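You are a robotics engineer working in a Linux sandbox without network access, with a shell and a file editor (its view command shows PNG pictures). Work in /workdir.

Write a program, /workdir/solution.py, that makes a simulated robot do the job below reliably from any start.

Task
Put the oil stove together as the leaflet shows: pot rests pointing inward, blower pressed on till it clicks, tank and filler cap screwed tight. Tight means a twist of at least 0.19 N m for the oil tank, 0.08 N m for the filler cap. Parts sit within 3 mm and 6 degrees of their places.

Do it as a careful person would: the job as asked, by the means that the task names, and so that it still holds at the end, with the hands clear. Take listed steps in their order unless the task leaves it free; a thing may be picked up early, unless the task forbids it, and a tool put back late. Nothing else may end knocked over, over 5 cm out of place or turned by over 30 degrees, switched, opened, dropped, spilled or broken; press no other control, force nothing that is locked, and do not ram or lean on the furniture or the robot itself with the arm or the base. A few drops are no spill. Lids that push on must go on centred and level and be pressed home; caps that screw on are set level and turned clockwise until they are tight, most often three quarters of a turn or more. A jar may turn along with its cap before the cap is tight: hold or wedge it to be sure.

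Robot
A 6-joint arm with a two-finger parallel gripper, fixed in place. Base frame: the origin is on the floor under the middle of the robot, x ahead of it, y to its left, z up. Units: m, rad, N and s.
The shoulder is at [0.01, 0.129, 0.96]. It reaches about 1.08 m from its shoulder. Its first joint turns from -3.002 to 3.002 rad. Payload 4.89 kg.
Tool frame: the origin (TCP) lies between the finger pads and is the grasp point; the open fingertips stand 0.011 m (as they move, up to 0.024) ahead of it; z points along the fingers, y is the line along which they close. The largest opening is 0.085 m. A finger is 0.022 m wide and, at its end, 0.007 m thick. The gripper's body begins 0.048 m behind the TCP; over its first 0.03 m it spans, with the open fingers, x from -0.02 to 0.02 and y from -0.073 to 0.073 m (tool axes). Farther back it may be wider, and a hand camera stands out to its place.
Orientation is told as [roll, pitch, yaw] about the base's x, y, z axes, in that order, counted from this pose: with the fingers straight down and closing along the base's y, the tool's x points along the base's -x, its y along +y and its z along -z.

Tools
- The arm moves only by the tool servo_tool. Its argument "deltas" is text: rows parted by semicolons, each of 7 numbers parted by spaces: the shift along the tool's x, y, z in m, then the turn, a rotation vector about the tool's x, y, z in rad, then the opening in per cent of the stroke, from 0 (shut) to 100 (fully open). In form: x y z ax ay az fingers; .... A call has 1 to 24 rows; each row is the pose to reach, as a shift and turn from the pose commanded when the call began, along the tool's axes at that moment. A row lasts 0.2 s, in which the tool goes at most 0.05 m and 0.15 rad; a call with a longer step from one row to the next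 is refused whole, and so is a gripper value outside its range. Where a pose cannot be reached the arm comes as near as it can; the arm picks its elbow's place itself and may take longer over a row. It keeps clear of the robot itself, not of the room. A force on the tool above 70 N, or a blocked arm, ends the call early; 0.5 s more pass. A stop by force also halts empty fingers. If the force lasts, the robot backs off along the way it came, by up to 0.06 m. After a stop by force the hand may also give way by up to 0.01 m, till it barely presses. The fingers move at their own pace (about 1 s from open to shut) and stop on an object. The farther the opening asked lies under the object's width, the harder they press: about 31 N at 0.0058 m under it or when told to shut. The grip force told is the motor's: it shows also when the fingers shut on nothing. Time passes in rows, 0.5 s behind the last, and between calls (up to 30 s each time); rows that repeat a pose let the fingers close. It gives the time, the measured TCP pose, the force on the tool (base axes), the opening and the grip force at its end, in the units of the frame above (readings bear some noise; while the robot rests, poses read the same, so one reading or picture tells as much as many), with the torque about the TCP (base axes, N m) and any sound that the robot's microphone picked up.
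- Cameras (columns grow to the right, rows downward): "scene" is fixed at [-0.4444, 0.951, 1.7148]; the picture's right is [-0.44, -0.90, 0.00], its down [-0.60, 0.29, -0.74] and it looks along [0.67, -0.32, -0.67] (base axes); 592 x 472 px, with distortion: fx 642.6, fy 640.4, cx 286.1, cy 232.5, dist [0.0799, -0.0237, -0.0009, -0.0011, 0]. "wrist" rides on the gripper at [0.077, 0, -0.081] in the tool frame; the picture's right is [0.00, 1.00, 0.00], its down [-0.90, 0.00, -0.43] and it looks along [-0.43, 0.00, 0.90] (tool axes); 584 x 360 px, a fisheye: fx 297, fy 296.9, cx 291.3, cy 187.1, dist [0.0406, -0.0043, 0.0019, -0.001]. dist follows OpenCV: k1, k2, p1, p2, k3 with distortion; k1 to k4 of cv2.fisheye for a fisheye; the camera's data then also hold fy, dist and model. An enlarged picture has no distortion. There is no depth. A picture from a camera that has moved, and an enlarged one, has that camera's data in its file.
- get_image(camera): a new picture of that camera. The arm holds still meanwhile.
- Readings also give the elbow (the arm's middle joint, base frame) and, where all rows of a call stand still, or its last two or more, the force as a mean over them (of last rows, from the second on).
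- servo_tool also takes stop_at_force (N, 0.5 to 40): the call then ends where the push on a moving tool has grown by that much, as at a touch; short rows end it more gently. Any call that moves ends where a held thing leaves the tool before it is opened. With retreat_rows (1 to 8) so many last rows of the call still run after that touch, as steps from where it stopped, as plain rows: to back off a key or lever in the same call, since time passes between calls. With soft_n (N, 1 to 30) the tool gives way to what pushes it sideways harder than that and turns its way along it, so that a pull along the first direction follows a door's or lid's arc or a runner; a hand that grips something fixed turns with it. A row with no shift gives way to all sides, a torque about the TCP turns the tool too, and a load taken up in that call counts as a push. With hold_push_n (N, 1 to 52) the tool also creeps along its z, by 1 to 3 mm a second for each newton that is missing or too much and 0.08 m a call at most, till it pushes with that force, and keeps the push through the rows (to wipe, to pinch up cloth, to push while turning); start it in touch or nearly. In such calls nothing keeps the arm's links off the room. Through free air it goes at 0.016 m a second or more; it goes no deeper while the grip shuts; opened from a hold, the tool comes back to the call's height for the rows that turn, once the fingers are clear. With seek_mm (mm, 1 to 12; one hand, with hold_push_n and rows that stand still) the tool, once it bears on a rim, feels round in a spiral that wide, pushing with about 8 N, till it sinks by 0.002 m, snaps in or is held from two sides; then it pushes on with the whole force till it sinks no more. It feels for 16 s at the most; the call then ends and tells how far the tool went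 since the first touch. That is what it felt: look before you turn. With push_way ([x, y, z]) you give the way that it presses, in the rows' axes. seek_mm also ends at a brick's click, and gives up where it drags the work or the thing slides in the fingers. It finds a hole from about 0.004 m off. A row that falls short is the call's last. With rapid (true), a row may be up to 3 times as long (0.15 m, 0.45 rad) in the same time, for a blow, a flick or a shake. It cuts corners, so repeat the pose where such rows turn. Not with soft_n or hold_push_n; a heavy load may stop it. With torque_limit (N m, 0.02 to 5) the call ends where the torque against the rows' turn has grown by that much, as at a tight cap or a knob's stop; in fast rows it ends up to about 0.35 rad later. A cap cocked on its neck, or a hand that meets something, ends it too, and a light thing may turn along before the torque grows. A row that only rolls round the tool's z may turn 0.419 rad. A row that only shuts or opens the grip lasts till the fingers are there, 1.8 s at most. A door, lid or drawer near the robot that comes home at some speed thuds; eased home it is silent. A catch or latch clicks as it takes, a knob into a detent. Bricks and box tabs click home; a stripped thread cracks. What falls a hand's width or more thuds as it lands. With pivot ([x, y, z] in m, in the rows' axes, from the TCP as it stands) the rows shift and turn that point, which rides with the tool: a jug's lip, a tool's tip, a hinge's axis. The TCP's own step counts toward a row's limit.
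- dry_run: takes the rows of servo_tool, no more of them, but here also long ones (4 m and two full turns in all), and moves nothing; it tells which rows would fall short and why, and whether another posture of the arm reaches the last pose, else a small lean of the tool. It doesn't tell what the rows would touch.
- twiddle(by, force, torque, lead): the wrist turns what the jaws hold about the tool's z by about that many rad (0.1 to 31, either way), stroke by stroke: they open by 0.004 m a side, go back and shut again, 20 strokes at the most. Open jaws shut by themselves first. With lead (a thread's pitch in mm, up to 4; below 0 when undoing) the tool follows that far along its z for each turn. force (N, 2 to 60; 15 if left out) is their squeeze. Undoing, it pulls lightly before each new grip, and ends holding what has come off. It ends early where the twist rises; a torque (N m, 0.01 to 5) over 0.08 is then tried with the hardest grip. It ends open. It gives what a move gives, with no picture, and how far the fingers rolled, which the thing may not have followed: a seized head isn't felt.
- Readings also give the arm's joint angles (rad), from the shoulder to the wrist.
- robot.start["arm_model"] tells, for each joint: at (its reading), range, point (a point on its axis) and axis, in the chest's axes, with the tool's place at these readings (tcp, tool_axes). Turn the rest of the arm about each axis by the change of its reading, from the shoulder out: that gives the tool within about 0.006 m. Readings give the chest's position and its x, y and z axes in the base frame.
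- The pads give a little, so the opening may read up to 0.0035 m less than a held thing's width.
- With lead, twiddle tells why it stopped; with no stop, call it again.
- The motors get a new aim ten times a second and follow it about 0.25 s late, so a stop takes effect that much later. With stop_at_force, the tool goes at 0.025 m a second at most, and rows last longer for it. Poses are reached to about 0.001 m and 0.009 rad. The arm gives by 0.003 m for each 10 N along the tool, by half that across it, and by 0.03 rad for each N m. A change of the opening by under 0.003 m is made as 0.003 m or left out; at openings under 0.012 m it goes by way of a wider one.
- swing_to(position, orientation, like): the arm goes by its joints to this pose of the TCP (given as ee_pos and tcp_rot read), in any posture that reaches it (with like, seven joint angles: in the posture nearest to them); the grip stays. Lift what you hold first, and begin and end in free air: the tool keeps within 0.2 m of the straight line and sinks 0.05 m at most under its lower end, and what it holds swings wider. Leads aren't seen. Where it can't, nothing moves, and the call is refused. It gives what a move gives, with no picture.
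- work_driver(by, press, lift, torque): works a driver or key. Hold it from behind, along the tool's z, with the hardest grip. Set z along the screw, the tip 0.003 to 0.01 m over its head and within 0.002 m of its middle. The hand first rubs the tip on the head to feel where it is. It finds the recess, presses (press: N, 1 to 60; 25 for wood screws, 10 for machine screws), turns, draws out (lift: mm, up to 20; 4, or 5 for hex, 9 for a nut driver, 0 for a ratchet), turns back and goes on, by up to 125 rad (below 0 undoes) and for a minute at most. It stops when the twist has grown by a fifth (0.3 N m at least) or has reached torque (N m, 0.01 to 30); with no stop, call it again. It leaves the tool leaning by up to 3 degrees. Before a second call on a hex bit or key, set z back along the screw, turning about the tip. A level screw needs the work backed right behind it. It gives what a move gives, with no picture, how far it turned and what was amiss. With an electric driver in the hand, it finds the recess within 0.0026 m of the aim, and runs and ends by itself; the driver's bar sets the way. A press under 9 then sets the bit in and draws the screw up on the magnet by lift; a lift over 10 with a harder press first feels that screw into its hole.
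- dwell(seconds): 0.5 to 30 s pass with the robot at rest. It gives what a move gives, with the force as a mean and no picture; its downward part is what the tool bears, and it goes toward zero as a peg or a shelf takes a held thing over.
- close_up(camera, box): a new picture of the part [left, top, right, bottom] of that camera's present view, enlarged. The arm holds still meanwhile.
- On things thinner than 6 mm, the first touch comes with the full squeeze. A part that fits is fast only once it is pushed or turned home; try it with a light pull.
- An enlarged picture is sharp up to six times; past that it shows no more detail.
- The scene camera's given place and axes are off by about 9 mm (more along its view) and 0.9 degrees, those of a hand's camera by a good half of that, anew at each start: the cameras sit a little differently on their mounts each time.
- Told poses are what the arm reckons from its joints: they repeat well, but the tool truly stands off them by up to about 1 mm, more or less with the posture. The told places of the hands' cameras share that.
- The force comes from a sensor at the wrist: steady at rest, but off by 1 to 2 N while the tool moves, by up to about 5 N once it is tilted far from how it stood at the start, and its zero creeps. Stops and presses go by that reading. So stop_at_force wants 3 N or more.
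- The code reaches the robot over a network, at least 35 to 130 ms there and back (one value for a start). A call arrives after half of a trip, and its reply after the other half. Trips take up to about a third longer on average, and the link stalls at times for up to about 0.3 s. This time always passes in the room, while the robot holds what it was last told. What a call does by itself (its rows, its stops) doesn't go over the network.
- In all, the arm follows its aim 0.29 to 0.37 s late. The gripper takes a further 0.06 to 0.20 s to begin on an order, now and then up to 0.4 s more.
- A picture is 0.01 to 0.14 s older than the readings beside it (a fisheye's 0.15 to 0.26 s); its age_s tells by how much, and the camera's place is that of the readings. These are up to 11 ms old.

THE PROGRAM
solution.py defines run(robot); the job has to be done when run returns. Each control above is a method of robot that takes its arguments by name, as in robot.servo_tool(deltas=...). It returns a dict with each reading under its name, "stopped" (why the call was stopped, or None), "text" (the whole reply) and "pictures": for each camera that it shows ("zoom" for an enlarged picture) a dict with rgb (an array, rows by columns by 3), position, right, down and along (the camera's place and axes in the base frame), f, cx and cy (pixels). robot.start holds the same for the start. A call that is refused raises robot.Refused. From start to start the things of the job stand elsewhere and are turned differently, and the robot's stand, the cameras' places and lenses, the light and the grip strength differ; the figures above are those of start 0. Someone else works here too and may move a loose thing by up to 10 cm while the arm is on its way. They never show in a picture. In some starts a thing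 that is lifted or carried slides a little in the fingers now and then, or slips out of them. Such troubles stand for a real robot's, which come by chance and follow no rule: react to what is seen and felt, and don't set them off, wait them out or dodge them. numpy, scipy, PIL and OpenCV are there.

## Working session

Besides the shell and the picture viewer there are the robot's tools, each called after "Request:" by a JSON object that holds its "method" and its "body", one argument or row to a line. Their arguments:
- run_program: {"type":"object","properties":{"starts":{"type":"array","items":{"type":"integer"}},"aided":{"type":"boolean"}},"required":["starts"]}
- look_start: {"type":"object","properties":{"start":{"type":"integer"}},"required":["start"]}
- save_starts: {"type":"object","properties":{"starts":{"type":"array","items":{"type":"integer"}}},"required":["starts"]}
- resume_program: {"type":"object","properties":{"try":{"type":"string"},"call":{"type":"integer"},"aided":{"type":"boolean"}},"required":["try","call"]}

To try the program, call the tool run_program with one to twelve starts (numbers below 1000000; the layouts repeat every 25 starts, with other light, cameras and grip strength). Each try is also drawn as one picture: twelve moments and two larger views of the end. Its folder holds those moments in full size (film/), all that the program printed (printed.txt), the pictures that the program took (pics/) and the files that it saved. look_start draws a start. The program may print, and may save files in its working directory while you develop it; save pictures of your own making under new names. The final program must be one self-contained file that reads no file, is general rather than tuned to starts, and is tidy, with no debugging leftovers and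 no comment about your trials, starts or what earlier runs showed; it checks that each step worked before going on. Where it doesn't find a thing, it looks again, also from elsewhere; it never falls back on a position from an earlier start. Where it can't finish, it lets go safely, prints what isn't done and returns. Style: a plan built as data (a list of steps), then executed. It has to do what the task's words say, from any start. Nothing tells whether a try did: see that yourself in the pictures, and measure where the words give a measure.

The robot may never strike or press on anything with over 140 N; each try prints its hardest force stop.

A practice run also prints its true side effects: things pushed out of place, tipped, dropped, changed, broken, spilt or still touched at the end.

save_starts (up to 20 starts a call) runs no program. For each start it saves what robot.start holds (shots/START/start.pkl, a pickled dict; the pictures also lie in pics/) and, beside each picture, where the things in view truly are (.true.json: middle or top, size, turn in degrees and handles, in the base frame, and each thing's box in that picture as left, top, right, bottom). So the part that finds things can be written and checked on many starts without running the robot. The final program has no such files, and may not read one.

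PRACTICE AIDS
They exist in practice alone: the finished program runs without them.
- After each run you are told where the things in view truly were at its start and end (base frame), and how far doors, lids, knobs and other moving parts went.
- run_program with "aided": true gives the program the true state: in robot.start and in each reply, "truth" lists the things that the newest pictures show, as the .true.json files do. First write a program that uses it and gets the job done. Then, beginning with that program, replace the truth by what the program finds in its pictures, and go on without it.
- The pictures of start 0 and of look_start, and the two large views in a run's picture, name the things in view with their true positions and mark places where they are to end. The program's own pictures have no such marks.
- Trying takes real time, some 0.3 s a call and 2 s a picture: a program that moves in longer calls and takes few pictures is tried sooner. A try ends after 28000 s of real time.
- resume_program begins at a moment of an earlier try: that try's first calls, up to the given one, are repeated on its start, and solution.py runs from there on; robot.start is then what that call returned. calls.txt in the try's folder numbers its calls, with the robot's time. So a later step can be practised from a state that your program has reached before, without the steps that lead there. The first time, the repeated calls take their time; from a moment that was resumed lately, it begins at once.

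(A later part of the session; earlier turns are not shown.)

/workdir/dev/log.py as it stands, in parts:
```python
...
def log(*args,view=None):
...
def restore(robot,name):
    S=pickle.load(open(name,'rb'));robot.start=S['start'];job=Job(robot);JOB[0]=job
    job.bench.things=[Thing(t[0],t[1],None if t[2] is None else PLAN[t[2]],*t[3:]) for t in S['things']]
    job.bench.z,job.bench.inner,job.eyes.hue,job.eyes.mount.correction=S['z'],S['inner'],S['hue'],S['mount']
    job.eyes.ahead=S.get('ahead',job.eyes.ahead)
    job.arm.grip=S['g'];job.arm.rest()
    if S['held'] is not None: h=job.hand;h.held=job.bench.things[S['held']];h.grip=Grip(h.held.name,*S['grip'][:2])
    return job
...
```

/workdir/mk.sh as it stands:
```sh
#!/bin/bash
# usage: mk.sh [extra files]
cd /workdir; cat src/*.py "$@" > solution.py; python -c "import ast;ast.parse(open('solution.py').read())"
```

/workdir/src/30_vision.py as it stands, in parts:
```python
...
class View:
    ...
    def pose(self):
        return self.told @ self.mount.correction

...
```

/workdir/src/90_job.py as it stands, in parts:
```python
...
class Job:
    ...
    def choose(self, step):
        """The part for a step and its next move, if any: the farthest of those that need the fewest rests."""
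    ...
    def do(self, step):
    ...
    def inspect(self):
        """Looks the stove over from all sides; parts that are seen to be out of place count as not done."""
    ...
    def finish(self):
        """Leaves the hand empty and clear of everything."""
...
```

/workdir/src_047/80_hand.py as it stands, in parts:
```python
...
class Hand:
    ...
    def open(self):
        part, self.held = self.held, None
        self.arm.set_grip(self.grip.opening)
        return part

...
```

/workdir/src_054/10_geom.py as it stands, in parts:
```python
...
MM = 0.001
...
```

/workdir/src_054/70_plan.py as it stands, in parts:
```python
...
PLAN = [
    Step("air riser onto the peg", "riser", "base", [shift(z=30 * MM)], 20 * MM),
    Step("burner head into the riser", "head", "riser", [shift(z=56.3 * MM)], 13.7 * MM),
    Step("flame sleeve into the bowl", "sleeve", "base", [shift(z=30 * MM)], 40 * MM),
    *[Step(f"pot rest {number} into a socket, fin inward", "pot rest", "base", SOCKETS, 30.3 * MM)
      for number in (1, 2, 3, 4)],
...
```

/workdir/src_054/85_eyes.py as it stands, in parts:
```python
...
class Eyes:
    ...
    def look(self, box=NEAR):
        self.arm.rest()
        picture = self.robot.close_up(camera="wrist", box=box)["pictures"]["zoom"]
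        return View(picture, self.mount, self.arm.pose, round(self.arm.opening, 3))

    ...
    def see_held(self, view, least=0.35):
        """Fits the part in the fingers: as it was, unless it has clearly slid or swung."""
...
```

Request:
{"method": "run_program", "body": {
  "starts": [176,178,180,181]
}}

```text
start 176: the program ran to its end; ended at 1226 s after 554 calls; force stops 0; side effects: none; picture: runs/060_start176/film.png
truly, at the start (base frame, m): stove base middle [0.609, 0.552, 0.791], turned -48.0 degrees; air riser middle [0.415, 0.491, 0.775], turned -145.0 degrees; brass burner head middle [0.509, 0.788, 0.753], turned -41.0 degrees; flame sleeve middle [0.43, 0.974, 0.794], turned 11.0 degrees; pot rest middle [0.943, 0.544, 0.795], turned 122.0 degrees; pot rest middle [0.871, 0.435, 0.795], turned 133.0 degrees; pot rest middle [0.864, 0.327, 0.795], turned -29.0 degrees; pot rest middle [0.637, 0.275, 0.795], turned 15.0 degrees; battery blower middle [0.348, 0.779, 0.767], turned 87.0 degrees; oil tank middle [0.254, 0.672, 0.768], turned -98.0 degrees; filler cap middle [0.587, 0.324, 0.747], turned 113.0 degrees
truly, at the end (base frame, m): stove base middle [0.609, 0.551, 0.791], turned -48.0 degrees; air riser middle [0.609, 0.551, 0.807], turned -138.0 degrees; brass burner head middle [0.609, 0.551, 0.842], turned -42.0 degrees; flame sleeve middle [0.608, 0.551, 0.826], turned -34.0 degrees; pot rest middle [0.65, 0.505, 0.852], turned -47.0 degrees; pot rest middle [0.563, 0.51, 0.852], turned -138.0 degrees; pot rest middle [0.655, 0.593, 0.852], turned 42.0 degrees; pot rest middle [0.567, 0.598, 0.852], turned 132.0 degrees; battery blower middle [0.498, 0.674, 0.813], turned -178.0 degrees; oil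 tank middle [0.719, 0.429, 0.882], turned -11.0 degrees; filler cap middle [0.719, 0.429, 0.926], turned 100.0 degrees
oil tank screwed onto the valve: the tank seems to stand high, and is tightened once more
filler cap screwed onto the tank: the cap seems to stand high, and is tightened once more
The stove is put together.

start 178: the program ran to its end; ended at 1063 s after 514 calls; force stops 0; side effects: none; picture: runs/060_start178/film.png
truly, at the start (base frame, m): stove base middle [0.599, 0.469, 0.791], turned -44.0 degrees; air riser middle [0.398, 0.591, 0.775], turned 0.0 degrees; brass burner head middle [0.324, 0.717, 0.753], turned 23.0 degrees; flame sleeve middle [0.42, 0.855, 0.794], turned 147.0 degrees; pot rest middle [0.738, 0.256, 0.795], turned 133.0 degrees; pot rest middle [0.852, 0.134, 0.795], turned 158.0 degrees; pot rest middle [0.637, 0.206, 0.795], turned -52.0 degrees; pot rest middle [0.956, 0.276, 0.795], turned -138.0 degrees; battery blower middle [0.332, 0.499, 0.767], turned 124.0 degrees; oil tank middle [0.225, 0.677, 0.768], turned -141.0 degrees; filler cap middle [0.864, 0.4, 0.747], turned -146.0 degrees
truly, at the end (base frame, m): stove base middle [0.598, 0.469, 0.791], turned -45.0 degrees; air riser middle [0.598, 0.469, 0.807], turned -17.0 degrees; brass burner head middle [0.598, 0.469, 0.842], turned 0.0 degrees; flame sleeve middle [0.598, 0.468, 0.826], turned 119.0 degrees; pot rest middle [0.554, 0.513, 0.852], turned 135.0 degrees; pot rest middle [0.642, 0.513, 0.852], turned 46.0 degrees; pot rest middle [0.642, 0.425, 0.852], turned -45.0 degrees; pot rest middle [0.555, 0.425, 0.852], turned -135.0 degrees; battery blower middle [0.481, 0.585, 0.813], turned -150.0 degrees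; oil tank middle [0.716, 0.353, 0.882], turned -15.0 degrees; filler cap middle [0.716, 0.353, 0.926], turned 175.0 degrees
flame sleeve into the bowl: the sleeve is not as it was
oil tank screwed onto the valve: the tank seems to stand high, and is tightened once more
filler cap screwed onto the tank: the cap seems to stand high, and is tightened once more
The stove is put together.

start 180: the program ran to its end; ended at 1027 s after 487 calls; force stops 0; side effects: none; picture: runs/060_start180/film.png
truly, at the start (base frame, m): stove base middle [0.615, -0.1, 0.791], turned -90.0 degrees; air riser middle [0.646, 0.15, 0.775], turned -110.0 degrees; brass burner head middle [0.854, 0.292, 0.753], turned -76.0 degrees; flame sleeve middle [0.834, 0.097, 0.794], turned 23.0 degrees; pot rest middle [0.841, -0.38, 0.795], turned 143.0 degrees; pot rest middle [0.529, -0.38, 0.795], turned 146.0 degrees; pot rest middle [0.787, -0.184, 0.795], turned 1.0 degrees; pot rest middle [0.801, -0.576, 0.795], turned -55.0 degrees; battery blower middle [0.799, -0.06, 0.767], turned -17.0 degrees; oil tank middle [0.628, 0.271, 0.768], turned -109.0 degrees; filler cap middle [0.68, -0.362, 0.747], turned -10.0 degrees; pot rest block middle [0.697, -0.46, 0.758], turned 0.0 degrees
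truly, at the end (base frame, m): stove base middle [0.614, -0.1, 0.791], turned -90.0 degrees; air riser middle [0.615, -0.1, 0.807], turned -145.0 degrees; brass burner head middle [0.614, -0.1, 0.842], turned -122.0 degrees; flame sleeve middle [0.615, -0.1, 0.826], turned -33.0 degrees; pot rest middle [0.553, -0.101, 0.852], turned -180.0 degrees; pot rest middle [0.614, -0.038, 0.852], turned 90.0 degrees; pot rest middle [0.615, -0.163, 0.852], turned -90.0 degrees; pot rest middle [0.676, -0.1, 0.852], turned 0.0 degrees; battery blower middle [0.614, 0.065, 0.813], turned 152.0 degrees; oil tank middle [0.615, -0.265, 0.882], turned -88.0 degrees; filler cap middle [0.615, -0.265, 0.926], turned -43.0 degrees
flame sleeve into the bowl: the sleeve is not as it was
oil tank screwed onto the valve: the tank seems to stand high, and is tightened once more
filler cap screwed onto the tank: the cap seems to stand high, and is tightened once more
The stove is put together.

start 181: the program ran to its end; ended at 1049 s after 482 calls; force stops 0; side effects: none; picture: runs/060_start181/film.png
truly, at the start (base frame, m): stove base middle [0.557, 0.491, 0.791], turned -47.0 degrees; air riser middle [0.507, 0.3, 0.775], turned 130.0 degrees; brass burner head middle [0.337, 0.898, 0.753], turned -123.0 degrees; flame sleeve middle [0.424, 0.8, 0.794], turned 3.0 degrees; pot rest middle [0.67, 0.143, 0.795], turned 16.0 degrees; pot rest middle [0.797, 0.367, 0.795], turned 103.0 degrees; pot rest middle [0.664, 0.628, 0.795], turned -49.0 degrees; pot rest middle [0.924, 0.217, 0.795], turned 7.0 degrees; battery blower middle [0.559, 0.746, 0.767], turned -72.0 degrees; oil tank middle [0.246, 0.671, 0.768], turned 121.0 degrees; filler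 cap middle [0.333, 0.484, 0.747], turned -152.0 degrees
truly, at the end (base frame, m): stove base middle [0.557, 0.491, 0.791], turned -47.0 degrees; air riser middle [0.557, 0.492, 0.807], turned 136.0 degrees; brass burner head middle [0.557, 0.491, 0.842], turned -156.0 degrees; flame sleeve middle [0.557, 0.492, 0.826], turned -20.0 degrees; pot rest middle [0.515, 0.536, 0.852], turned 133.0 degrees; pot rest middle [0.6, 0.446, 0.852], turned -47.0 degrees; pot rest middle [0.511, 0.449, 0.852], turned -136.0 degrees; pot rest middle [0.602, 0.533, 0.852], turned 43.0 degrees; battery blower middle [0.444, 0.611, 0.813], turned -121.0 degrees; oil tank middle [0.67, 0.371, 0.882], turned -1.0 degrees; filler cap middle [0.67, 0.371, 0.926], turned 162.0 degrees
oil tank screwed onto the valve: the tank seems to stand high, and is tightened once more
filler cap screwed onto the tank: the cap seems to stand high, and is tightened once more
The stove is put together.
```

```bash
cd /workdir; for s in 176 178 180 181; do echo == $s; grep -E "^(wring|twist|seated (cap|tank)|!!|==.*(tank|cap))" runs/060_start$s/log.txt | cut -c1-130 | tail -32; grep -c -i crack runs/060_start$s/trace.txt; done | head -120; ls dev; ls runs/060_start176/*.pkl
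```

```text
== 176
== oil tank screwed onto the valve : 698.6
wring 5.498 <719.4 429.1 837.9 mm 0.1 -0.1 -137.0 deg> [0.2 -3.4 0.1] [0.07 -0.06 0.03] 
wring 5.498 <719.2 429.1 832.8 mm -0.2 0.3 -137.2 deg> [0 -1 4.1] [-0.03 0.05 0.02] 
wring 5.498 <719.0 429.2 833.2 mm 0.0 0.6 -137.1 deg> [-1.3 0.5 4.2] [0.01 0.01 0.04] 
wring 5.498 <720.3 429.8 833.2 mm 0.1 -0.7 49.3 deg> [0 0.8 0.4] [-0.04 -0.02 -0.35] stopped in row 19: the torque grew by the amo
twist 0.3498 heard: snap
seated tank [0.896 0.906] <-0.1 -0.1 -0.4 mm -0.0 -0.3 -0.1 deg> #85
!! oil tank screwed onto the valve: the tank seems to stand high, and is tightened once more
wring 5.498 <720.0 429.3 834.3 mm -0.4 -0.2 172.7 deg> [0 0.5 0.4] [0.01 -0.05 -0.35] stopped in row 3: the torque grew by the amo
twist 0.5901 heard: snap
seated tank [0.91 0.912] <-0.2 0.0 -0.5 mm -0.1 -0.3 -0.1 deg> #88
== filler cap screwed onto the tank : 998.4
wring 5.498 <719.6 429.1 920.2 mm -0.3 -0.1 -137.7 deg> [-0.5 -0.4 5.5] [-0.05 -0.02 0] 
wring 5.498 <719.5 429.2 917.4 mm -0.4 -0.1 -45.5 deg> [-1.4 -0.6 0.1] [0.08 -0.1 -0.15] stopped in row 8: the torque grew by the 
twist 0.5101 heard: snap
seated cap [0.958 0.935] <-0.1 0.1 0.5 mm -0.1 0.0 -0.0 deg> #96
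!! filler cap screwed onto the tank: the cap seems to stand high, and is tightened once more
wring 5.498 <719.8 429.1 918.7 mm -0.0 0.2 -179.8 deg> [0 0.7 0.3] [0.08 -0.03 -0.15] stopped in row 2: the torque grew by the amo
twist 0.26 heard: snap
seated cap [0.979 0.929] <-0.2 0.1 0.6 mm 0.0 -0.1 -0.0 deg> #99
seated tank [0.957 0.957] <-0.1 0.1 -0.7 mm -0.2 0.1 -0.1 deg> #103
seated cap [0.872 0.858] <-0.3 -0.1 -0.4 mm 0.2 0.6 0.1 deg> #117
!! The stove is put together.
0
== 178
!! flame sleeve into the bowl: the sleeve is not as it was
== oil tank screwed onto the valve : 606.6
wring 4.712 <716.0 352.5 838.4 mm -0.3 -0.7 -104.5 deg> [1 -4.4 -0.9] [-0.04 -0.12 0.17] 
wring 4.712 <716.0 352.7 833.3 mm -0.1 -0.7 -104.4 deg> [-2.7 -0.2 3.5] [0.02 -0.04 0.12] 
wring 4.712 <716.0 353.5 833.9 mm -0.2 -0.1 -104.6 deg> [-2.8 -1.3 1.6] [-0.06 -0.1 0.13] 
wring 4.712 <716.2 352.6 833.4 mm -0.3 -0.6 -103.6 deg> [-0.1 -0.2 -0.4] [-0.03 -0.18 0.18] stopped in row 15: the torque grew by 
twist 0.7774 heard: snap
seated tank [0.895 0.894] <0.0 -0.0 0.0 mm 0.0 -0.2 0.0 deg> #76
!! oil tank screwed onto the valve: the tank seems to stand high, and is tightened once more
wring 5.236 <714.3 353.5 834.5 mm 0.4 -0.1 163.0 deg> [-2.3 0.7 1.3] [-0.1 -0.15 -0.33] stopped in row 2: the torque grew by the a
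twist 0.6598 heard: snap
seated tank [0.921 0.919] <0.4 0.2 -0.8 mm -0.1 -0.2 0.1 deg> #79
== filler cap screwed onto the tank : 847.3
wring 5.236 <716.1 352.8 920.3 mm -0.2 -0.5 -134.3 deg> [-0.5 0.3 3.5] [0.02 -0.11 0.05] 
wring 5.236 <715.9 353.6 916.1 mm 0.1 -0.3 -69.4 deg> [-1.6 0.2 0.6] [0.07 -0.23 -0.13] stopped in row 10: the torque grew by the 
twist 0.49 heard: snap
seated cap [0.945 0.886] <-0.1 0.1 0.4 mm -0.0 -0.1 0.0 deg> #87
!! filler cap screwed onto the tank: the cap seems to stand high, and is tightened once more
wring 5.236 <715.9 352.8 919.2 mm 0.5 0.3 161.0 deg> [-1 0 0.6] [0 -0.19 -0.13] stopped in row 2: the torque grew by the amount as
twist 0.4899 heard: snap
seated cap [0.902 0.888] <-0.1 0.1 0.4 mm -0.0 -0.1 -0.0 deg> #90
seated tank [0.959 0.923] <0.1 0.2 -0.9 mm -0.2 0.0 0.1 deg> #92
seated cap [0.864 0.868] <0.0 0.0 -0.3 mm 0.2 0.5 -0.0 deg> #106
!! The stove is put together.
0
== 180
!! flame sleeve into the bowl: the sleeve is not as it was
== oil tank screwed onto the valve : 574.7
wring 4.974 <615.5 -264.8 838.2 mm -0.2 -0.1 -179.8 deg> [0.5 -2.5 0.9] [0.12 0.3 0.03] 
wring 4.974 <615.9 -264.6 833.8 mm 0.2 0.3 -179.4 deg> [0.7 1.3 2.9] [0.16 0.28 0.05] 
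wring 4.974 <615.4 -265.0 833.6 mm 0.5 -0.5 -179.5 deg> [-0.8 0.9 3.6] [-0.12 0.31 0.09] 
wring 4.974 <614.4 -266.9 832.7 mm -0.1 0.1 -121.9 deg> [-0.9 -2 -0.8] [-0.25 0.27 -0.26] stopped in row 10: the torque grew by th
twist 0.3406 heard: snap
seated tank [0.872 0.873] <-0.2 -0.1 0.8 mm 0.0 -0.0 -0.0 deg> #75
!! oil tank screwed onto the valve: the tank seems to stand high, and is tightened once more
wring 5.498 <615.7 -265.2 834.9 mm -0.1 0.4 118.5 deg> [-0.6 -0.2 0.4] [-0.11 -0.03 -0.33] stopped in row 2: the torque grew by th
twist 0.6997 heard: snap
seated tank [0.922 0.926] <0.1 -0.0 0.3 mm 0.1 0.0 0.0 deg> #78
== filler cap screwed onto the tank : 814.6
wring 5.498 <615.1 -265.0 920.3 mm 0.4 0.6 165.4 deg> [-0.3 -0.4 2.6] [0.05 0 0.02] 
wring 5.498 <615.5 -264.9 915.8 mm 0.6 -0.2 -100.2 deg> [0.2 -0.6 0.9] [0.07 -0.15 -0.14] stopped in row 8: the torque grew by the
twist 0.34 heard: snap
seated cap [0.97 0.965] <-0.1 0.2 0.3 mm 0.0 -0.0 -0.0 deg> #86
!! filler cap screwed onto the tank: the cap seems to stand high, and is tightened once more
wring 5.498 <615.9 -265.8 918.6 mm -0.2 0.1 121.8 deg> [-0.3 -0.4 -0.1] [-0.06 -0.12 -0.12] stopped in row 2: the torque grew by t
twist 0.2505 heard: snap
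seated cap [0.935 0.929] <-0.2 0.1 0.5 mm -0.2 -0.0 0.0 deg> #89
seated tank [0.945 0.94] <-0.2 0.1 0.2 mm -0.0 0.3 -0.2 deg> #91
seated cap [0.83 0.818] <-0.1 -0.0 -0.0 mm 0.2 0.7 -0.0 deg> #105
!! The stove is put together.
0
== 181
== oil tank screwed onto the valve : 578.7
wring 4.974 <669.4 370.9 837.8 mm -0.3 -0.3 -121.9 deg> [-3.7 1.1 -0.8] [0.01 -0.07 0.07] 
wring 4.974 <669.4 370.9 833.6 mm -0.3 -0.6 -121.4 deg> [-0.2 0.9 1.3] [0 -0.07 0.04] 
wring 4.974 <669.7 371.4 833.4 mm 0.4 -0.1 -121.9 deg> [-4.5 1.7 2.4] [-0.01 0 -0.01] 
wring 4.974 <669.7 370.8 833.6 mm 0.2 0.1 -64.3 deg> [2.4 1.3 1] [-0.15 0.27 -0.44] stopped in row 9: the torque grew by the amoun
twist 0.4326 heard: snap
seated tank [0.886 0.893] <-0.0 -0.0 0.4 mm -0.1 0.0 -0.0 deg> #73
!! oil tank screwed onto the valve: the tank seems to stand high, and is tightened once more
wring 5.498 <669.6 371.4 834.4 mm 0.6 -0.5 176.7 deg> [0.7 0.3 0.3] [-0.07 0.05 -0.34] stopped in row 2: the torque grew by the am
twist 0.4591 heard: snap
seated tank [0.918 0.918] <0.3 -0.1 -0.0 mm 0.0 -0.0 -0.0 deg> #76
== filler cap screwed onto the tank : 819.9
wring 5.498 <669.5 371.3 920.0 mm -0.0 -0.1 -137.0 deg> [-0.2 0.8 3.4] [-0.12 -0.05 0.03] 
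wring 5.498 <669.8 370.5 915.9 mm -0.6 -0.1 -42.3 deg> [-0.7 1.6 0.6] [-0.2 0.04 -0.11] stopped in row 8: the torque grew by the a
twist 0.1899 heard: snap
seated cap [0.951 0.902] <-0.2 0.1 0.6 mm -0.2 0.0 -0.0 deg> #84
!! filler cap screwed onto the tank: the cap seems to stand high, and is tightened once more
wring 5.498 <670.0 371.0 917.5 mm 0.4 0.1 172.0 deg> [-0.2 0.5 0.3] [-0.11 -0.04 -0.12] stopped in row 2: the torque grew by the a
twist 0.22 heard: snap
seated cap [0.983 0.93] <-0.1 0.1 0.4 mm 0.1 0.0 0.0 deg> #87
seated tank [0.951 0.945] <-0.1 0.0 0.3 mm -0.1 0.3 -0.2 deg> #91
seated cap [0.802 0.807] <-0.3 -0.3 -0.3 mm -0.0 -0.1 -0.0 deg> #105
!! The stove is put together.
0
bench.py
capfit.py
collect.py
drops.py
e.py
e1.py
e2.py
e3.py
e4.py
e5.py
e6.py
e7.py
e8.py
final.py
held.py
log.py
ranks.py
rv.py
show.sh
stock.py
stress.py
sub.py
sum.sh
x_body.py
x_drag.py
x_drop.py
runs/060_start176/state0.pkl
runs/060_start176/state1.pkl
runs/060_start176/state2.pkl
runs/060_start176/state3.pkl
runs/060_start176/state4.pkl
runs/060_start176/state5.pkl
runs/060_start176/state6.pkl
runs/060_start176/state7.pkl
runs/060_start176/state8.pkl
runs/060_start176/state9.pkl
```

```bash
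cd /workdir; cat > dev/x_deep.py <<'E'

def run(robot):
    job=restore(robot,'/workdir/runs/060_start176/state9.pkl');step=job.step=PLAN[9];job.unchecked=set()
    part,move=job.choose(step);h=job.hand
    job.arm.grip=move.grip.width-10*MM
    h.held,h.grip=part,move.grip;part.pose=job.arm.pose@inv(move.grip.tool)
    job.eyes.see_held(job.eyes.look());log('grip',move.grip.tool,h.grip.tool)
    fetch=job.fetch
    def once(step):
        job.fetch=fetch;job.source=move.source
        return move
    job.fetch=once
    job.do(step);job.inspect();job.finish()
E
./mk.sh dev/log.py dev/x_deep.py
```

```text
(no output)
```

Request:
{"method": "resume_program", "body": {
  "try": "057_start176",
  "call": 447
}}

```text
start 176: the program ran to its end; ended at 1142 s after 59 calls; force stops 0; side effects: none; picture: runs/061_start176/film.png
truly, at the start (base frame, m): stove base middle [0.609, 0.552, 0.791], turned -48.0 degrees; air riser middle [0.415, 0.491, 0.775], turned -145.0 degrees; brass burner head middle [0.509, 0.788, 0.753], turned -41.0 degrees; flame sleeve middle [0.43, 0.974, 0.794], turned 11.0 degrees; pot rest middle [0.943, 0.544, 0.795], turned 122.0 degrees; pot rest middle [0.871, 0.435, 0.795], turned 133.0 degrees; pot rest middle [0.864, 0.327, 0.795], turned -29.0 degrees; pot rest middle [0.637, 0.275, 0.795], turned 15.0 degrees; battery blower middle [0.348, 0.779, 0.767], turned 87.0 degrees; oil tank middle [0.254, 0.672, 0.768], turned -98.0 degrees; filler cap middle [0.587, 0.324, 0.747], turned 113.0 degrees
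truly, at the end (base frame, m): stove base middle [0.609, 0.551, 0.791], turned -48.0 degrees; air riser middle [0.609, 0.551, 0.807], turned -149.0 degrees; brass burner head middle [0.609, 0.552, 0.842], turned -46.0 degrees; flame sleeve middle [0.608, 0.551, 0.826], turned -36.0 degrees; pot rest middle [0.651, 0.505, 0.852], turned -47.0 degrees; pot rest middle [0.563, 0.51, 0.852], turned -138.0 degrees; pot rest middle [0.655, 0.593, 0.852], turned 43.0 degrees; pot rest middle [0.567, 0.598, 0.852], turned 132.0 degrees; battery blower middle [0.498, 0.673, 0.813], turned -177.0 degrees; oil tank middle [0.72, 0.429, 0.882], turned 28.0 degrees; filler cap middle [0.72, 0.429, 0.926], turned 103.0 degrees
```

```bash
cd /workdir; cut -c1-170 runs/061_start176/log.txt | head -30; grep -n -E "wring|tighten|take_again" runs/061_start176/trace.txt | cut -c1-200 | head -20
```

```text
move True <586.9 324.3 739.9 mm -0.0 -0.0 14.3 deg> <0.0 0.0 25.9 mm 0.0 180.0 0.0 deg> <719.6 429.1 918.3 mm 0.4 -0.1 177.2 deg>
held [0.239 0.966 0.971 0.971 0.165] <-0.8 0.2 -5.5 mm 0.0 0.3 0.0 deg> #1
grip <0.0 0.0 25.9 mm 0.0 180.0 0.0 deg> <-0.9 -0.2 20.4 mm -0.0 179.7 0.0 deg>
== filler cap screwed onto the tank : 1025.1
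way in [0 0 0]
held [0.985 0.986 0.987 0.987 0.987] <-0.1 -0.3 -0.3 mm 0.0 -0.0 0.0 deg> #2
carrier [0.915 0.905 0.915] 388 <-0.1 -0.3 -0.3 mm 0.0 0.0 -0.0 deg> #3
held [0.978 0.975 0.975 0.975 0.949] <0.2 0.3 -0.2 mm -0.0 -0.0 0.0 deg> #4
carrier [0.989 0.989 0.993] 281 <-0.2 0.2 0.3 mm 0.0 0.0 -0.0 deg> #5
inserted <0.1 0.2 4.6 mm -0.1 0.2 0.1 deg> [-0.2 -0.7 0.2]
wring 5.498 <720.3 429.2 920.3 mm 0.1 0.0 -137.9 deg> [0 0.4 5] [-0.35 -0.16 0.01] 
pull 0.86 0
pull -2.12 0
pull -4.95 0
pull -7.82 0
again <-0.4 -0.4 -0.5 mm 0.2 0.0 0.1 deg>
gripped 0.0337 0.0338
wring 5.498 <719.9 429.3 923.2 mm 0.3 0.2 -44.5 deg> [1.1 0.4 1] [0 -0.05 -0.17] stopped in row 8: the torque grew by the amount as
again <0.2 0.2 0.4 mm 0.3 0.4 0.1 deg>
gripped 0.0337 0.0338
snug 0.1401
snug 0.1498
snug 0.1696
snug 0.2896
twist 0.3096 
carrier [0.993 0.996 0.995] 284 <0.3 0.0 -0.4 mm 0.0 -0.0 -0.0 deg> #6
seated cap [0.99 0.953] <-0.2 0.0 0.5 mm -0.1 0.0 -0.0 deg> #7
== inspect : 1107.1
carrier [0.762 0.761 0.757] 195 <0.1 -0.1 -0.5 mm -0.0 -0.0 -0.0 deg> #8
seated sleeve [0.771 0.779] <-1.0 0.4 -0.2 mm 0.2 0.1 0.1 deg> #9
8:: 1051.4 push wring 45 {'hold_push_n': 4, 'torque_limit': 0.12} <720.5 429.8 940.5 mm 167.9 64.6 -0.3 deg> err [0.444 0.229 -2.6] 0.2deg [0 0.4 5] [-0.35 -0.16 0.01] 0.0337 
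14:: 1069.9 take_again screw 44  <719.8 428.6 947.3 mm -179.8 4.3 -0.2 deg> err [-0.6 -0.6 2.96] 0.4deg [-0.4 -0.1 0.3] [0.02 -0.05 -0.02] 0.05 
18:: 1075.0 shut take_again 1  <720.0 429.2 945.1 mm 179.8 -4.4 -0.0 deg> err [0 -0.4 0.3] 0.5deg [-0.1 -1.02 0.64] [-0.04 0.02 0] 0.0337 
19:: 1082.9 push wring 45 {'hold_push_n': 4, 'torque_limit': 0.12} <719.3 429.4 943.4 mm -68.2 -166.6 -0.4 deg> err [-0.31 -0.072 -1.7] 93.3deg [1.1 0.4 1] [0 -0.05 -0.17] 0.0337 stopped in row 8: the
21:: 1092.1 take_again screw 31  <720.7 429.1 943.7 mm -179.7 4.2 0.6 deg> err [0.3 -0.1 -0.642] 0.2deg [-0.1 -0.2 0.2] [0.02 -0.01 -0.02] 0.0496 
25:: 1097.1 shut take_again 1  <720.6 429.0 944.1 mm -179.5 4.4 -0.2 deg> err [0 0 0.2] 0.0deg [-0.39 0.06 0.64] [0.03 -0.04 -0.01] 0.0337 
26:: 1098.3 tighten screw 2  <720.6 429.0 944.1 mm -179.5 6.2 -0.2 deg> err [-0.00322 0.0119 0] 0.2deg [-0.4 0.3 0] [-0.06 -0.07 0.13] 0.0337 
27:: 1099.5 tighten screw 2  <720.6 429.0 944.1 mm -179.4 8.3 -0.2 deg> err [-0.00297 0.0119 0] 0.1deg [-0.7 -0.4 0.3] [0.03 -0.1 0.14] 0.0337 
28:: 1100.6 tighten screw 2  <720.6 429.0 944.0 mm -179.3 10.6 -0.2 deg> err [-0.0027 0.012 -0.1] 0.0deg [-0.2 -0.8 -0.1] [0.1 -0.04 0.16] 0.0337 
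29:: 1101.8 tighten screw 2  <720.6 429.0 944.0 mm -179.2 12.3 -0.2 deg> err [-0.0024 0.0121 0] 0.3deg [-0.6 -0.7 0.6] [-0.01 -0.08 0.28] 0.0337 
30:: 1103.2 loosen tighten 1  <720.6 429.0 944.0 mm -179.1 13.3 -0.2 deg> err [0 0 0] 0.6deg [-0.59 0.09 0.12] [-0.06 -0.09 -0.03] 0.0503 
```

```bash
cd /workdir; python dev/final.py; diff final_054.py solution.py; cp solution.py final_062.py; rm -rf src_062; cp -r src src_062; python -c "
import ast;ast.parse(open('solution.py').read())"; awk 'length>120' solution.py | wc -l
```

```text
check 521     """Redness, blueness and brightness of each pixel, on a log scale."""
never used {'run', '__init__'}
undefined set()
2059 lines
1757a1758
>         self.doubted = set()        # the steps whose screwed part has been taken again to make sure
1899c1900,1903
<         first = shift(z=move.goal[2, 3] - part.pose[2, 3]) @ self.arm.pose
---
>         # Each new grip stays above the part's foot, where the fingertips cannot rub on what carries it.
>         fingers = hand_spheres(hand.grip.width)[0]
>         tips = np.min(apply(self.arm.pose, fingers[:, :3])[:, 2] - fingers[:, 3])
>         first = shift(z=move.goal[2, 3] - min(part.pose[2, 3], tips - 3 * MM)) @ self.arm.pose
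1977a1982,1984
>         if step.twist and step not in self.doubted and (part.pose - carrier.pose @ seat)[2, 3] > 1.3 * MM:
>             self.doubted.add(step)
>             raise Setback(f"the {part.name} seems to stand high, and is tightened once more")
0
```

Request:
{"method": "run_program", "body": {
  "starts": [182,183,184,187,188,189,190,191]
}}

```text
start 182: the program ran to its end; ended at 909 s after 422 calls; force stops 0; side effects: none; picture: runs/062_start182/film.png
truly, at the start (base frame, m): stove base middle [0.391, -0.681, 0.791], turned 179.0 degrees; air riser middle [0.832, -0.496, 0.775], turned 126.0 degrees; brass burner head middle [0.74, -0.493, 0.753], turned -178.0 degrees; flame sleeve middle [0.671, -0.731, 0.794], turned -13.0 degrees; pot rest middle [0.121, -0.821, 0.795], turned 145.0 degrees; pot rest middle [0.213, -0.845, 0.795], turned 148.0 degrees; pot rest middle [0.02, -0.818, 0.795], turned -20.0 degrees; pot rest middle [0.057, -0.508, 0.795], turned 3.0 degrees; battery blower middle [0.473, -0.49, 0.767], turned -121.0 degrees; oil tank middle [0.71, -0.622, 0.768], turned 10.0 degrees; filler cap middle [0.201, -0.489, 0.747], turned -82.0 degrees
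truly, at the end (base frame, m): stove base middle [0.391, -0.681, 0.791], turned 179.0 degrees; air riser middle [0.391, -0.681, 0.807], turned 93.0 degrees; brass burner head middle [0.392, -0.682, 0.842], turned 145.0 degrees; flame sleeve middle [0.391, -0.68, 0.826], turned -34.0 degrees; pot rest middle [0.39, -0.743, 0.852], turned -92.0 degrees; pot rest middle [0.393, -0.618, 0.852], turned 88.0 degrees; pot rest middle [0.454, -0.682, 0.852], turned -1.0 degrees; pot rest middle [0.33, -0.68, 0.852], turned 178.0 degrees; battery blower middle [0.556, -0.685, 0.813], turned 103.0 degrees; oil tank middle [0.226, -0.677, 0.882], turned -73.0 degrees; filler cap middle [0.226, -0.677, 0.926], turned -97.0 degrees
The stove is put together.

start 183: the program ran to its end; ended at 955 s after 446 calls; force stops 0; side effects: none; picture: runs/062_start183/film.png
truly, at the start (base frame, m): stove base middle [0.542, 0.604, 0.791], turned -122.0 degrees; air riser middle [0.17, 0.876, 0.775], turned -62.0 degrees; brass burner head middle [0.238, 0.657, 0.753], turned 123.0 degrees; flame sleeve middle [0.435, 0.818, 0.794], turned -57.0 degrees; pot rest middle [0.655, 0.251, 0.795], turned 14.0 degrees; pot rest middle [0.739, 0.46, 0.795], turned -138.0 degrees; pot rest middle [0.618, 0.374, 0.795], turned -53.0 degrees; pot rest middle [0.866, 0.231, 0.795], turned 11.0 degrees; battery blower middle [0.284, 0.75, 0.767], turned -20.0 degrees; oil tank middle [0.358, 0.958, 0.768], turned -167.0 degrees; filler cap middle [0.853, 0.504, 0.747], turned 61.0 degrees
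truly, at the end (base frame, m): stove base middle [0.542, 0.604, 0.791], turned -122.0 degrees; air riser middle [0.542, 0.604, 0.807], turned -101.0 degrees; brass burner head middle [0.542, 0.604, 0.842], turned 106.0 degrees; flame sleeve middle [0.542, 0.603, 0.826], turned -83.0 degrees; pot rest middle [0.489, 0.636, 0.852], turned 148.0 degrees; pot rest middle [0.51, 0.551, 0.852], turned -122.0 degrees; pot rest middle [0.595, 0.571, 0.852], turned -31.0 degrees; pot rest middle [0.575, 0.657, 0.852], turned 59.0 degrees; battery blower middle [0.628, 0.744, 0.813], turned -154.0 degrees; oil tank middle [0.455, 0.463, 0.882], turned 11.0 degrees; filler cap middle [0.455, 0.463, 0.926], turned 42.0 degrees
burner head into the riser: the head is not as it was
The stove is put together.

start 184: the program ran to its end; ended at 935 s after 432 calls; force stops 0; side effects: none; picture: runs/062_start184/film.png
truly, at the start (base frame, m): stove base middle [0.595, 0.398, 0.791], turned -45.0 degrees; air riser middle [0.395, 0.61, 0.775], turned -5.0 degrees; brass burner head middle [0.503, 0.253, 0.753], turned 67.0 degrees; flame sleeve middle [0.498, 0.675, 0.794], turned -50.0 degrees; pot rest middle [0.77, -0.014, 0.795], turned 114.0 degrees; pot rest middle [0.895, 0.11, 0.795], turned 126.0 degrees; pot rest middle [0.603, 0.154, 0.795], turned -25.0 degrees; pot rest middle [0.775, 0.455, 0.795], turned -174.0 degrees; battery blower middle [0.338, 0.695, 0.767], turned 137.0 degrees; oil tank middle [0.17, 0.654, 0.768], turned -67.0 degrees; filler cap middle [0.735, 0.207, 0.747], turned 84.0 degrees
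truly, at the end (base frame, m): stove base middle [0.595, 0.397, 0.791], turned -45.0 degrees; air riser middle [0.595, 0.398, 0.807], turned -21.0 degrees; brass burner head middle [0.594, 0.398, 0.842], turned 144.0 degrees; flame sleeve middle [0.594, 0.397, 0.826], turned -76.0 degrees; pot rest middle [0.638, 0.441, 0.852], turned 45.0 degrees; pot rest middle [0.551, 0.354, 0.852], turned -135.0 degrees; pot rest middle [0.639, 0.353, 0.852], turned -45.0 degrees; pot rest middle [0.551, 0.441, 0.852], turned 134.0 degrees; battery blower middle [0.478, 0.514, 0.813], turned -150.0 degrees; oil tank middle [0.711, 0.28, 0.882], turned -15.0 degrees; filler cap middle [0.711, 0.28, 0.926], turned 85.0 degrees
burner head into the riser: the head slipped out of the fingers
The stove is put together.

start 187: the program ran to its end; ended at 1054 s after 488 calls; force stops 0; side effects: none; picture: runs/062_start187/film.png
truly, at the start (base frame, m): stove base middle [0.72, -0.326, 0.791], turned -133.0 degrees; air riser middle [0.826, -0.032, 0.775], turned 147.0 degrees; brass burner head middle [0.674, -0.132, 0.753], turned 175.0 degrees; flame sleeve middle [0.904, -0.109, 0.794], turned -56.0 degrees; pot rest middle [0.52, -0.753, 0.795], turned 100.0 degrees; pot rest middle [0.34, -0.572, 0.795], turned 0.0 degrees; pot rest middle [0.363, -0.396, 0.795], turned -177.0 degrees; pot rest middle [0.587, -0.566, 0.795], turned 140.0 degrees; battery blower middle [0.869, 0.085, 0.767], turned -34.0 degrees; oil tank middle [1.104, -0.246, 0.768], turned 27.0 degrees; filler cap middle [0.489, -0.306, 0.747], turned -132.0 degrees; pot rest block middle [0.451, -0.535, 0.758], turned -45.0 degrees
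truly, at the end (base frame, m): stove base middle [0.72, -0.326, 0.791], turned -133.0 degrees; air riser middle [0.72, -0.327, 0.807], turned 110.0 degrees; brass burner head middle [0.72, -0.327, 0.842], turned 162.0 degrees; flame sleeve middle [0.72, -0.327, 0.826], turned -64.0 degrees; pot rest middle [0.673, -0.284, 0.852], turned 137.0 degrees; pot rest middle [0.765, -0.369, 0.852], turned -43.0 degrees; pot rest middle [0.762, -0.281, 0.852], turned 47.0 degrees; pot rest middle [0.677, -0.372, 0.852], turned -133.0 degrees; battery blower middle [0.832, -0.205, 0.813], turned -35.0 degrees; oil tank middle [0.607, -0.447, 0.882], turned -97.0 degrees; filler cap middle [0.607, -0.447, 0.926], turned -160.0 degrees
The stove is put together.

start 188: the program ran to its end; ended at 958 s after 444 calls; force stops 0; side effects: none; picture: runs/062_start188/film.png
truly, at the start (base frame, m): stove base middle [0.56, 0.574, 0.791], turned -45.0 degrees; air riser middle [0.295, 0.863, 0.775], turned 139.0 degrees; brass burner head middle [0.288, 0.643, 0.753], turned 100.0 degrees; flame sleeve middle [0.482, 0.927, 0.794], turned -25.0 degrees; pot rest middle [0.814, 0.5, 0.795], turned -152.0 degrees; pot rest middle [0.519, 0.379, 0.795], turned 177.0 degrees; pot rest middle [0.888, 0.3, 0.795], turned 44.0 degrees; pot rest middle [0.701, 0.382, 0.795], turned 18.0 degrees; battery blower middle [0.638, 0.754, 0.767], turned 167.0 degrees; oil tank middle [0.363, 0.745, 0.768], turned -122.0 degrees; filler cap middle [0.432, 0.451, 0.747], turned -44.0 degrees
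truly, at the end (base frame, m): stove base middle [0.56, 0.574, 0.791], turned -45.0 degrees; air riser middle [0.56, 0.574, 0.807], turned 121.0 degrees; brass burner head middle [0.56, 0.574, 0.842], turned 83.0 degrees; flame sleeve middle [0.56, 0.575, 0.826], turned -36.0 degrees; pot rest middle [0.516, 0.53, 0.852], turned -135.0 degrees; pot rest middle [0.516, 0.618, 0.852], turned 135.0 degrees; pot rest middle [0.604, 0.618, 0.852], turned 44.0 degrees; pot rest middle [0.604, 0.531, 0.852], turned -45.0 degrees; battery blower middle [0.443, 0.691, 0.813], turned -176.0 degrees; oil tank middle [0.677, 0.457, 0.882], turned -103.0 degrees; filler cap middle [0.677, 0.457, 0.926], turned -81.0 degrees
The stove is put together.

start 189: the program ran to its end; ended at 1036 s after 482 calls; force stops 0; side effects: none; picture: runs/062_start189/film.png
truly, at the start (base frame, m): stove base middle [0.424, 0.581, 0.791], turned 44.0 degrees; air riser middle [0.409, 0.859, 0.775], turned -3.0 degrees; brass burner head middle [0.181, 0.643, 0.753], turned -53.0 degrees; flame sleeve middle [0.185, 0.846, 0.794], turned -126.0 degrees; pot rest middle [0.585, 0.369, 0.795], turned 156.0 degrees; pot rest middle [0.565, 0.269, 0.795], turned 109.0 degrees; pot rest middle [0.544, 0.464, 0.795], turned 77.0 degrees; pot rest middle [0.692, 0.141, 0.795], turned -140.0 degrees; battery blower middle [0.156, 0.568, 0.767], turned -50.0 degrees; oil tank middle [0.301, 0.723, 0.768], turned 147.0 degrees; filler cap middle [0.64, 0.399, 0.747], turned 43.0 degrees; pot rest block middle [0.712, 0.274, 0.758], turned 45.0 degrees
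truly, at the end (base frame, m): stove base middle [0.424, 0.581, 0.791], turned 43.0 degrees; air riser middle [0.425, 0.581, 0.807], turned -25.0 degrees; brass burner head middle [0.425, 0.582, 0.842], turned -20.0 degrees; flame sleeve middle [0.424, 0.581, 0.826], turned -155.0 degrees; pot rest middle [0.467, 0.536, 0.852], turned -47.0 degrees; pot rest middle [0.382, 0.626, 0.852], turned 133.0 degrees; pot rest middle [0.469, 0.624, 0.852], turned 43.0 degrees; pot rest middle [0.379, 0.538, 0.852], turned -136.0 degrees; battery blower middle [0.305, 0.468, 0.813], turned -136.0 degrees; oil tank middle [0.544, 0.694, 0.882], turned -4.0 degrees; filler cap middle [0.544, 0.694, 0.926], turned 41.0 degrees
burner head into the riser: the head slipped out of the fingers
The stove is put together.

start 190: the program ran to its end; ended at 936 s after 441 calls; force stops 0; side effects: none; picture: runs/062_start190/film.png
truly, at the start (base frame, m): stove base middle [0.627, 0.55, 0.791], turned -40.0 degrees; air riser middle [0.552, 0.862, 0.775], turned 55.0 degrees; brass burner head middle [0.241, 0.774, 0.753], turned 14.0 degrees; flame sleeve middle [0.416, 0.891, 0.794], turned -56.0 degrees; pot rest middle [0.727, 0.282, 0.795], turned 76.0 degrees; pot rest middle [0.987, 0.251, 0.795], turned 98.0 degrees; pot rest middle [0.579, 0.32, 0.795], turned 12.0 degrees; pot rest middle [0.848, 0.395, 0.795], turned 157.0 degrees; battery blower middle [0.475, 0.44, 0.767], turned 145.0 degrees; oil tank middle [0.434, 0.742, 0.768], turned -132.0 degrees; filler cap middle [0.781, 0.101, 0.747], turned 115.0 degrees
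truly, at the end (base frame, m): stove base middle [0.627, 0.55, 0.791], turned -40.0 degrees; air riser middle [0.627, 0.549, 0.807], turned 35.0 degrees; brass burner head middle [0.626, 0.549, 0.842], turned -26.0 degrees; flame sleeve middle [0.627, 0.55, 0.826], turned -109.0 degrees; pot rest middle [0.667, 0.597, 0.852], turned 50.0 degrees; pot rest middle [0.579, 0.59, 0.852], turned 139.0 degrees; pot rest middle [0.674, 0.509, 0.852], turned -41.0 degrees; pot rest middle [0.587, 0.502, 0.852], turned -131.0 degrees; battery blower middle [0.501, 0.657, 0.813], turned -145.0 degrees; oil tank middle [0.752, 0.443, 0.882], turned -100.0 degrees; filler cap middle [0.752, 0.443, 0.926], turned 121.0 degrees
The stove is put together.

start 191: the program ran to its end; ended at 1038 s after 509 calls; force stops 0; side effects: none; picture: runs/062_start191/film.png
truly, at the start (base frame, m): stove base middle [0.533, 0.471, 0.791], turned -45.0 degrees; air riser middle [0.139, 0.602, 0.775], turned 103.0 degrees; brass burner head middle [0.37, 0.398, 0.753], turned -69.0 degrees; flame sleeve middle [0.275, 0.784, 0.794], turned 152.0 degrees; pot rest middle [0.849, 0.174, 0.795], turned 168.0 degrees; pot rest middle [0.624, 0.115, 0.795], turned 7.0 degrees; pot rest middle [0.903, 0.404, 0.795], turned 104.0 degrees; pot rest middle [0.767, 0.467, 0.795], turned 168.0 degrees; battery blower middle [0.141, 0.737, 0.767], turned -1.0 degrees; oil tank middle [0.239, 0.565, 0.768], turned 25.0 degrees; filler cap middle [0.422, 0.338, 0.747], turned -159.0 degrees
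truly, at the end (base frame, m): stove base middle [0.533, 0.471, 0.791], turned -45.0 degrees; air riser middle [0.533, 0.471, 0.807], turned 67.0 degrees; brass burner head middle [0.533, 0.472, 0.842], turned -71.0 degrees; flame sleeve middle [0.533, 0.471, 0.826], turned 47.0 degrees; pot rest middle [0.489, 0.515, 0.852], turned 134.0 degrees; pot rest middle [0.578, 0.515, 0.852], turned 45.0 degrees; pot rest middle [0.577, 0.427, 0.852], turned -45.0 degrees; pot rest middle [0.489, 0.428, 0.852], turned -136.0 degrees; battery blower middle [0.417, 0.589, 0.813], turned -166.0 degrees; oil tank middle [0.649, 0.353, 0.882], turned -1.0 degrees; filler cap middle [0.649, 0.353, 0.926], turned 171.0 degrees
flame sleeve into the bowl: the sleeve slipped out of the fingers
pot rest 4 into a socket, fin inward: the pot rest slipped out of the fingers
The stove is put together.
```

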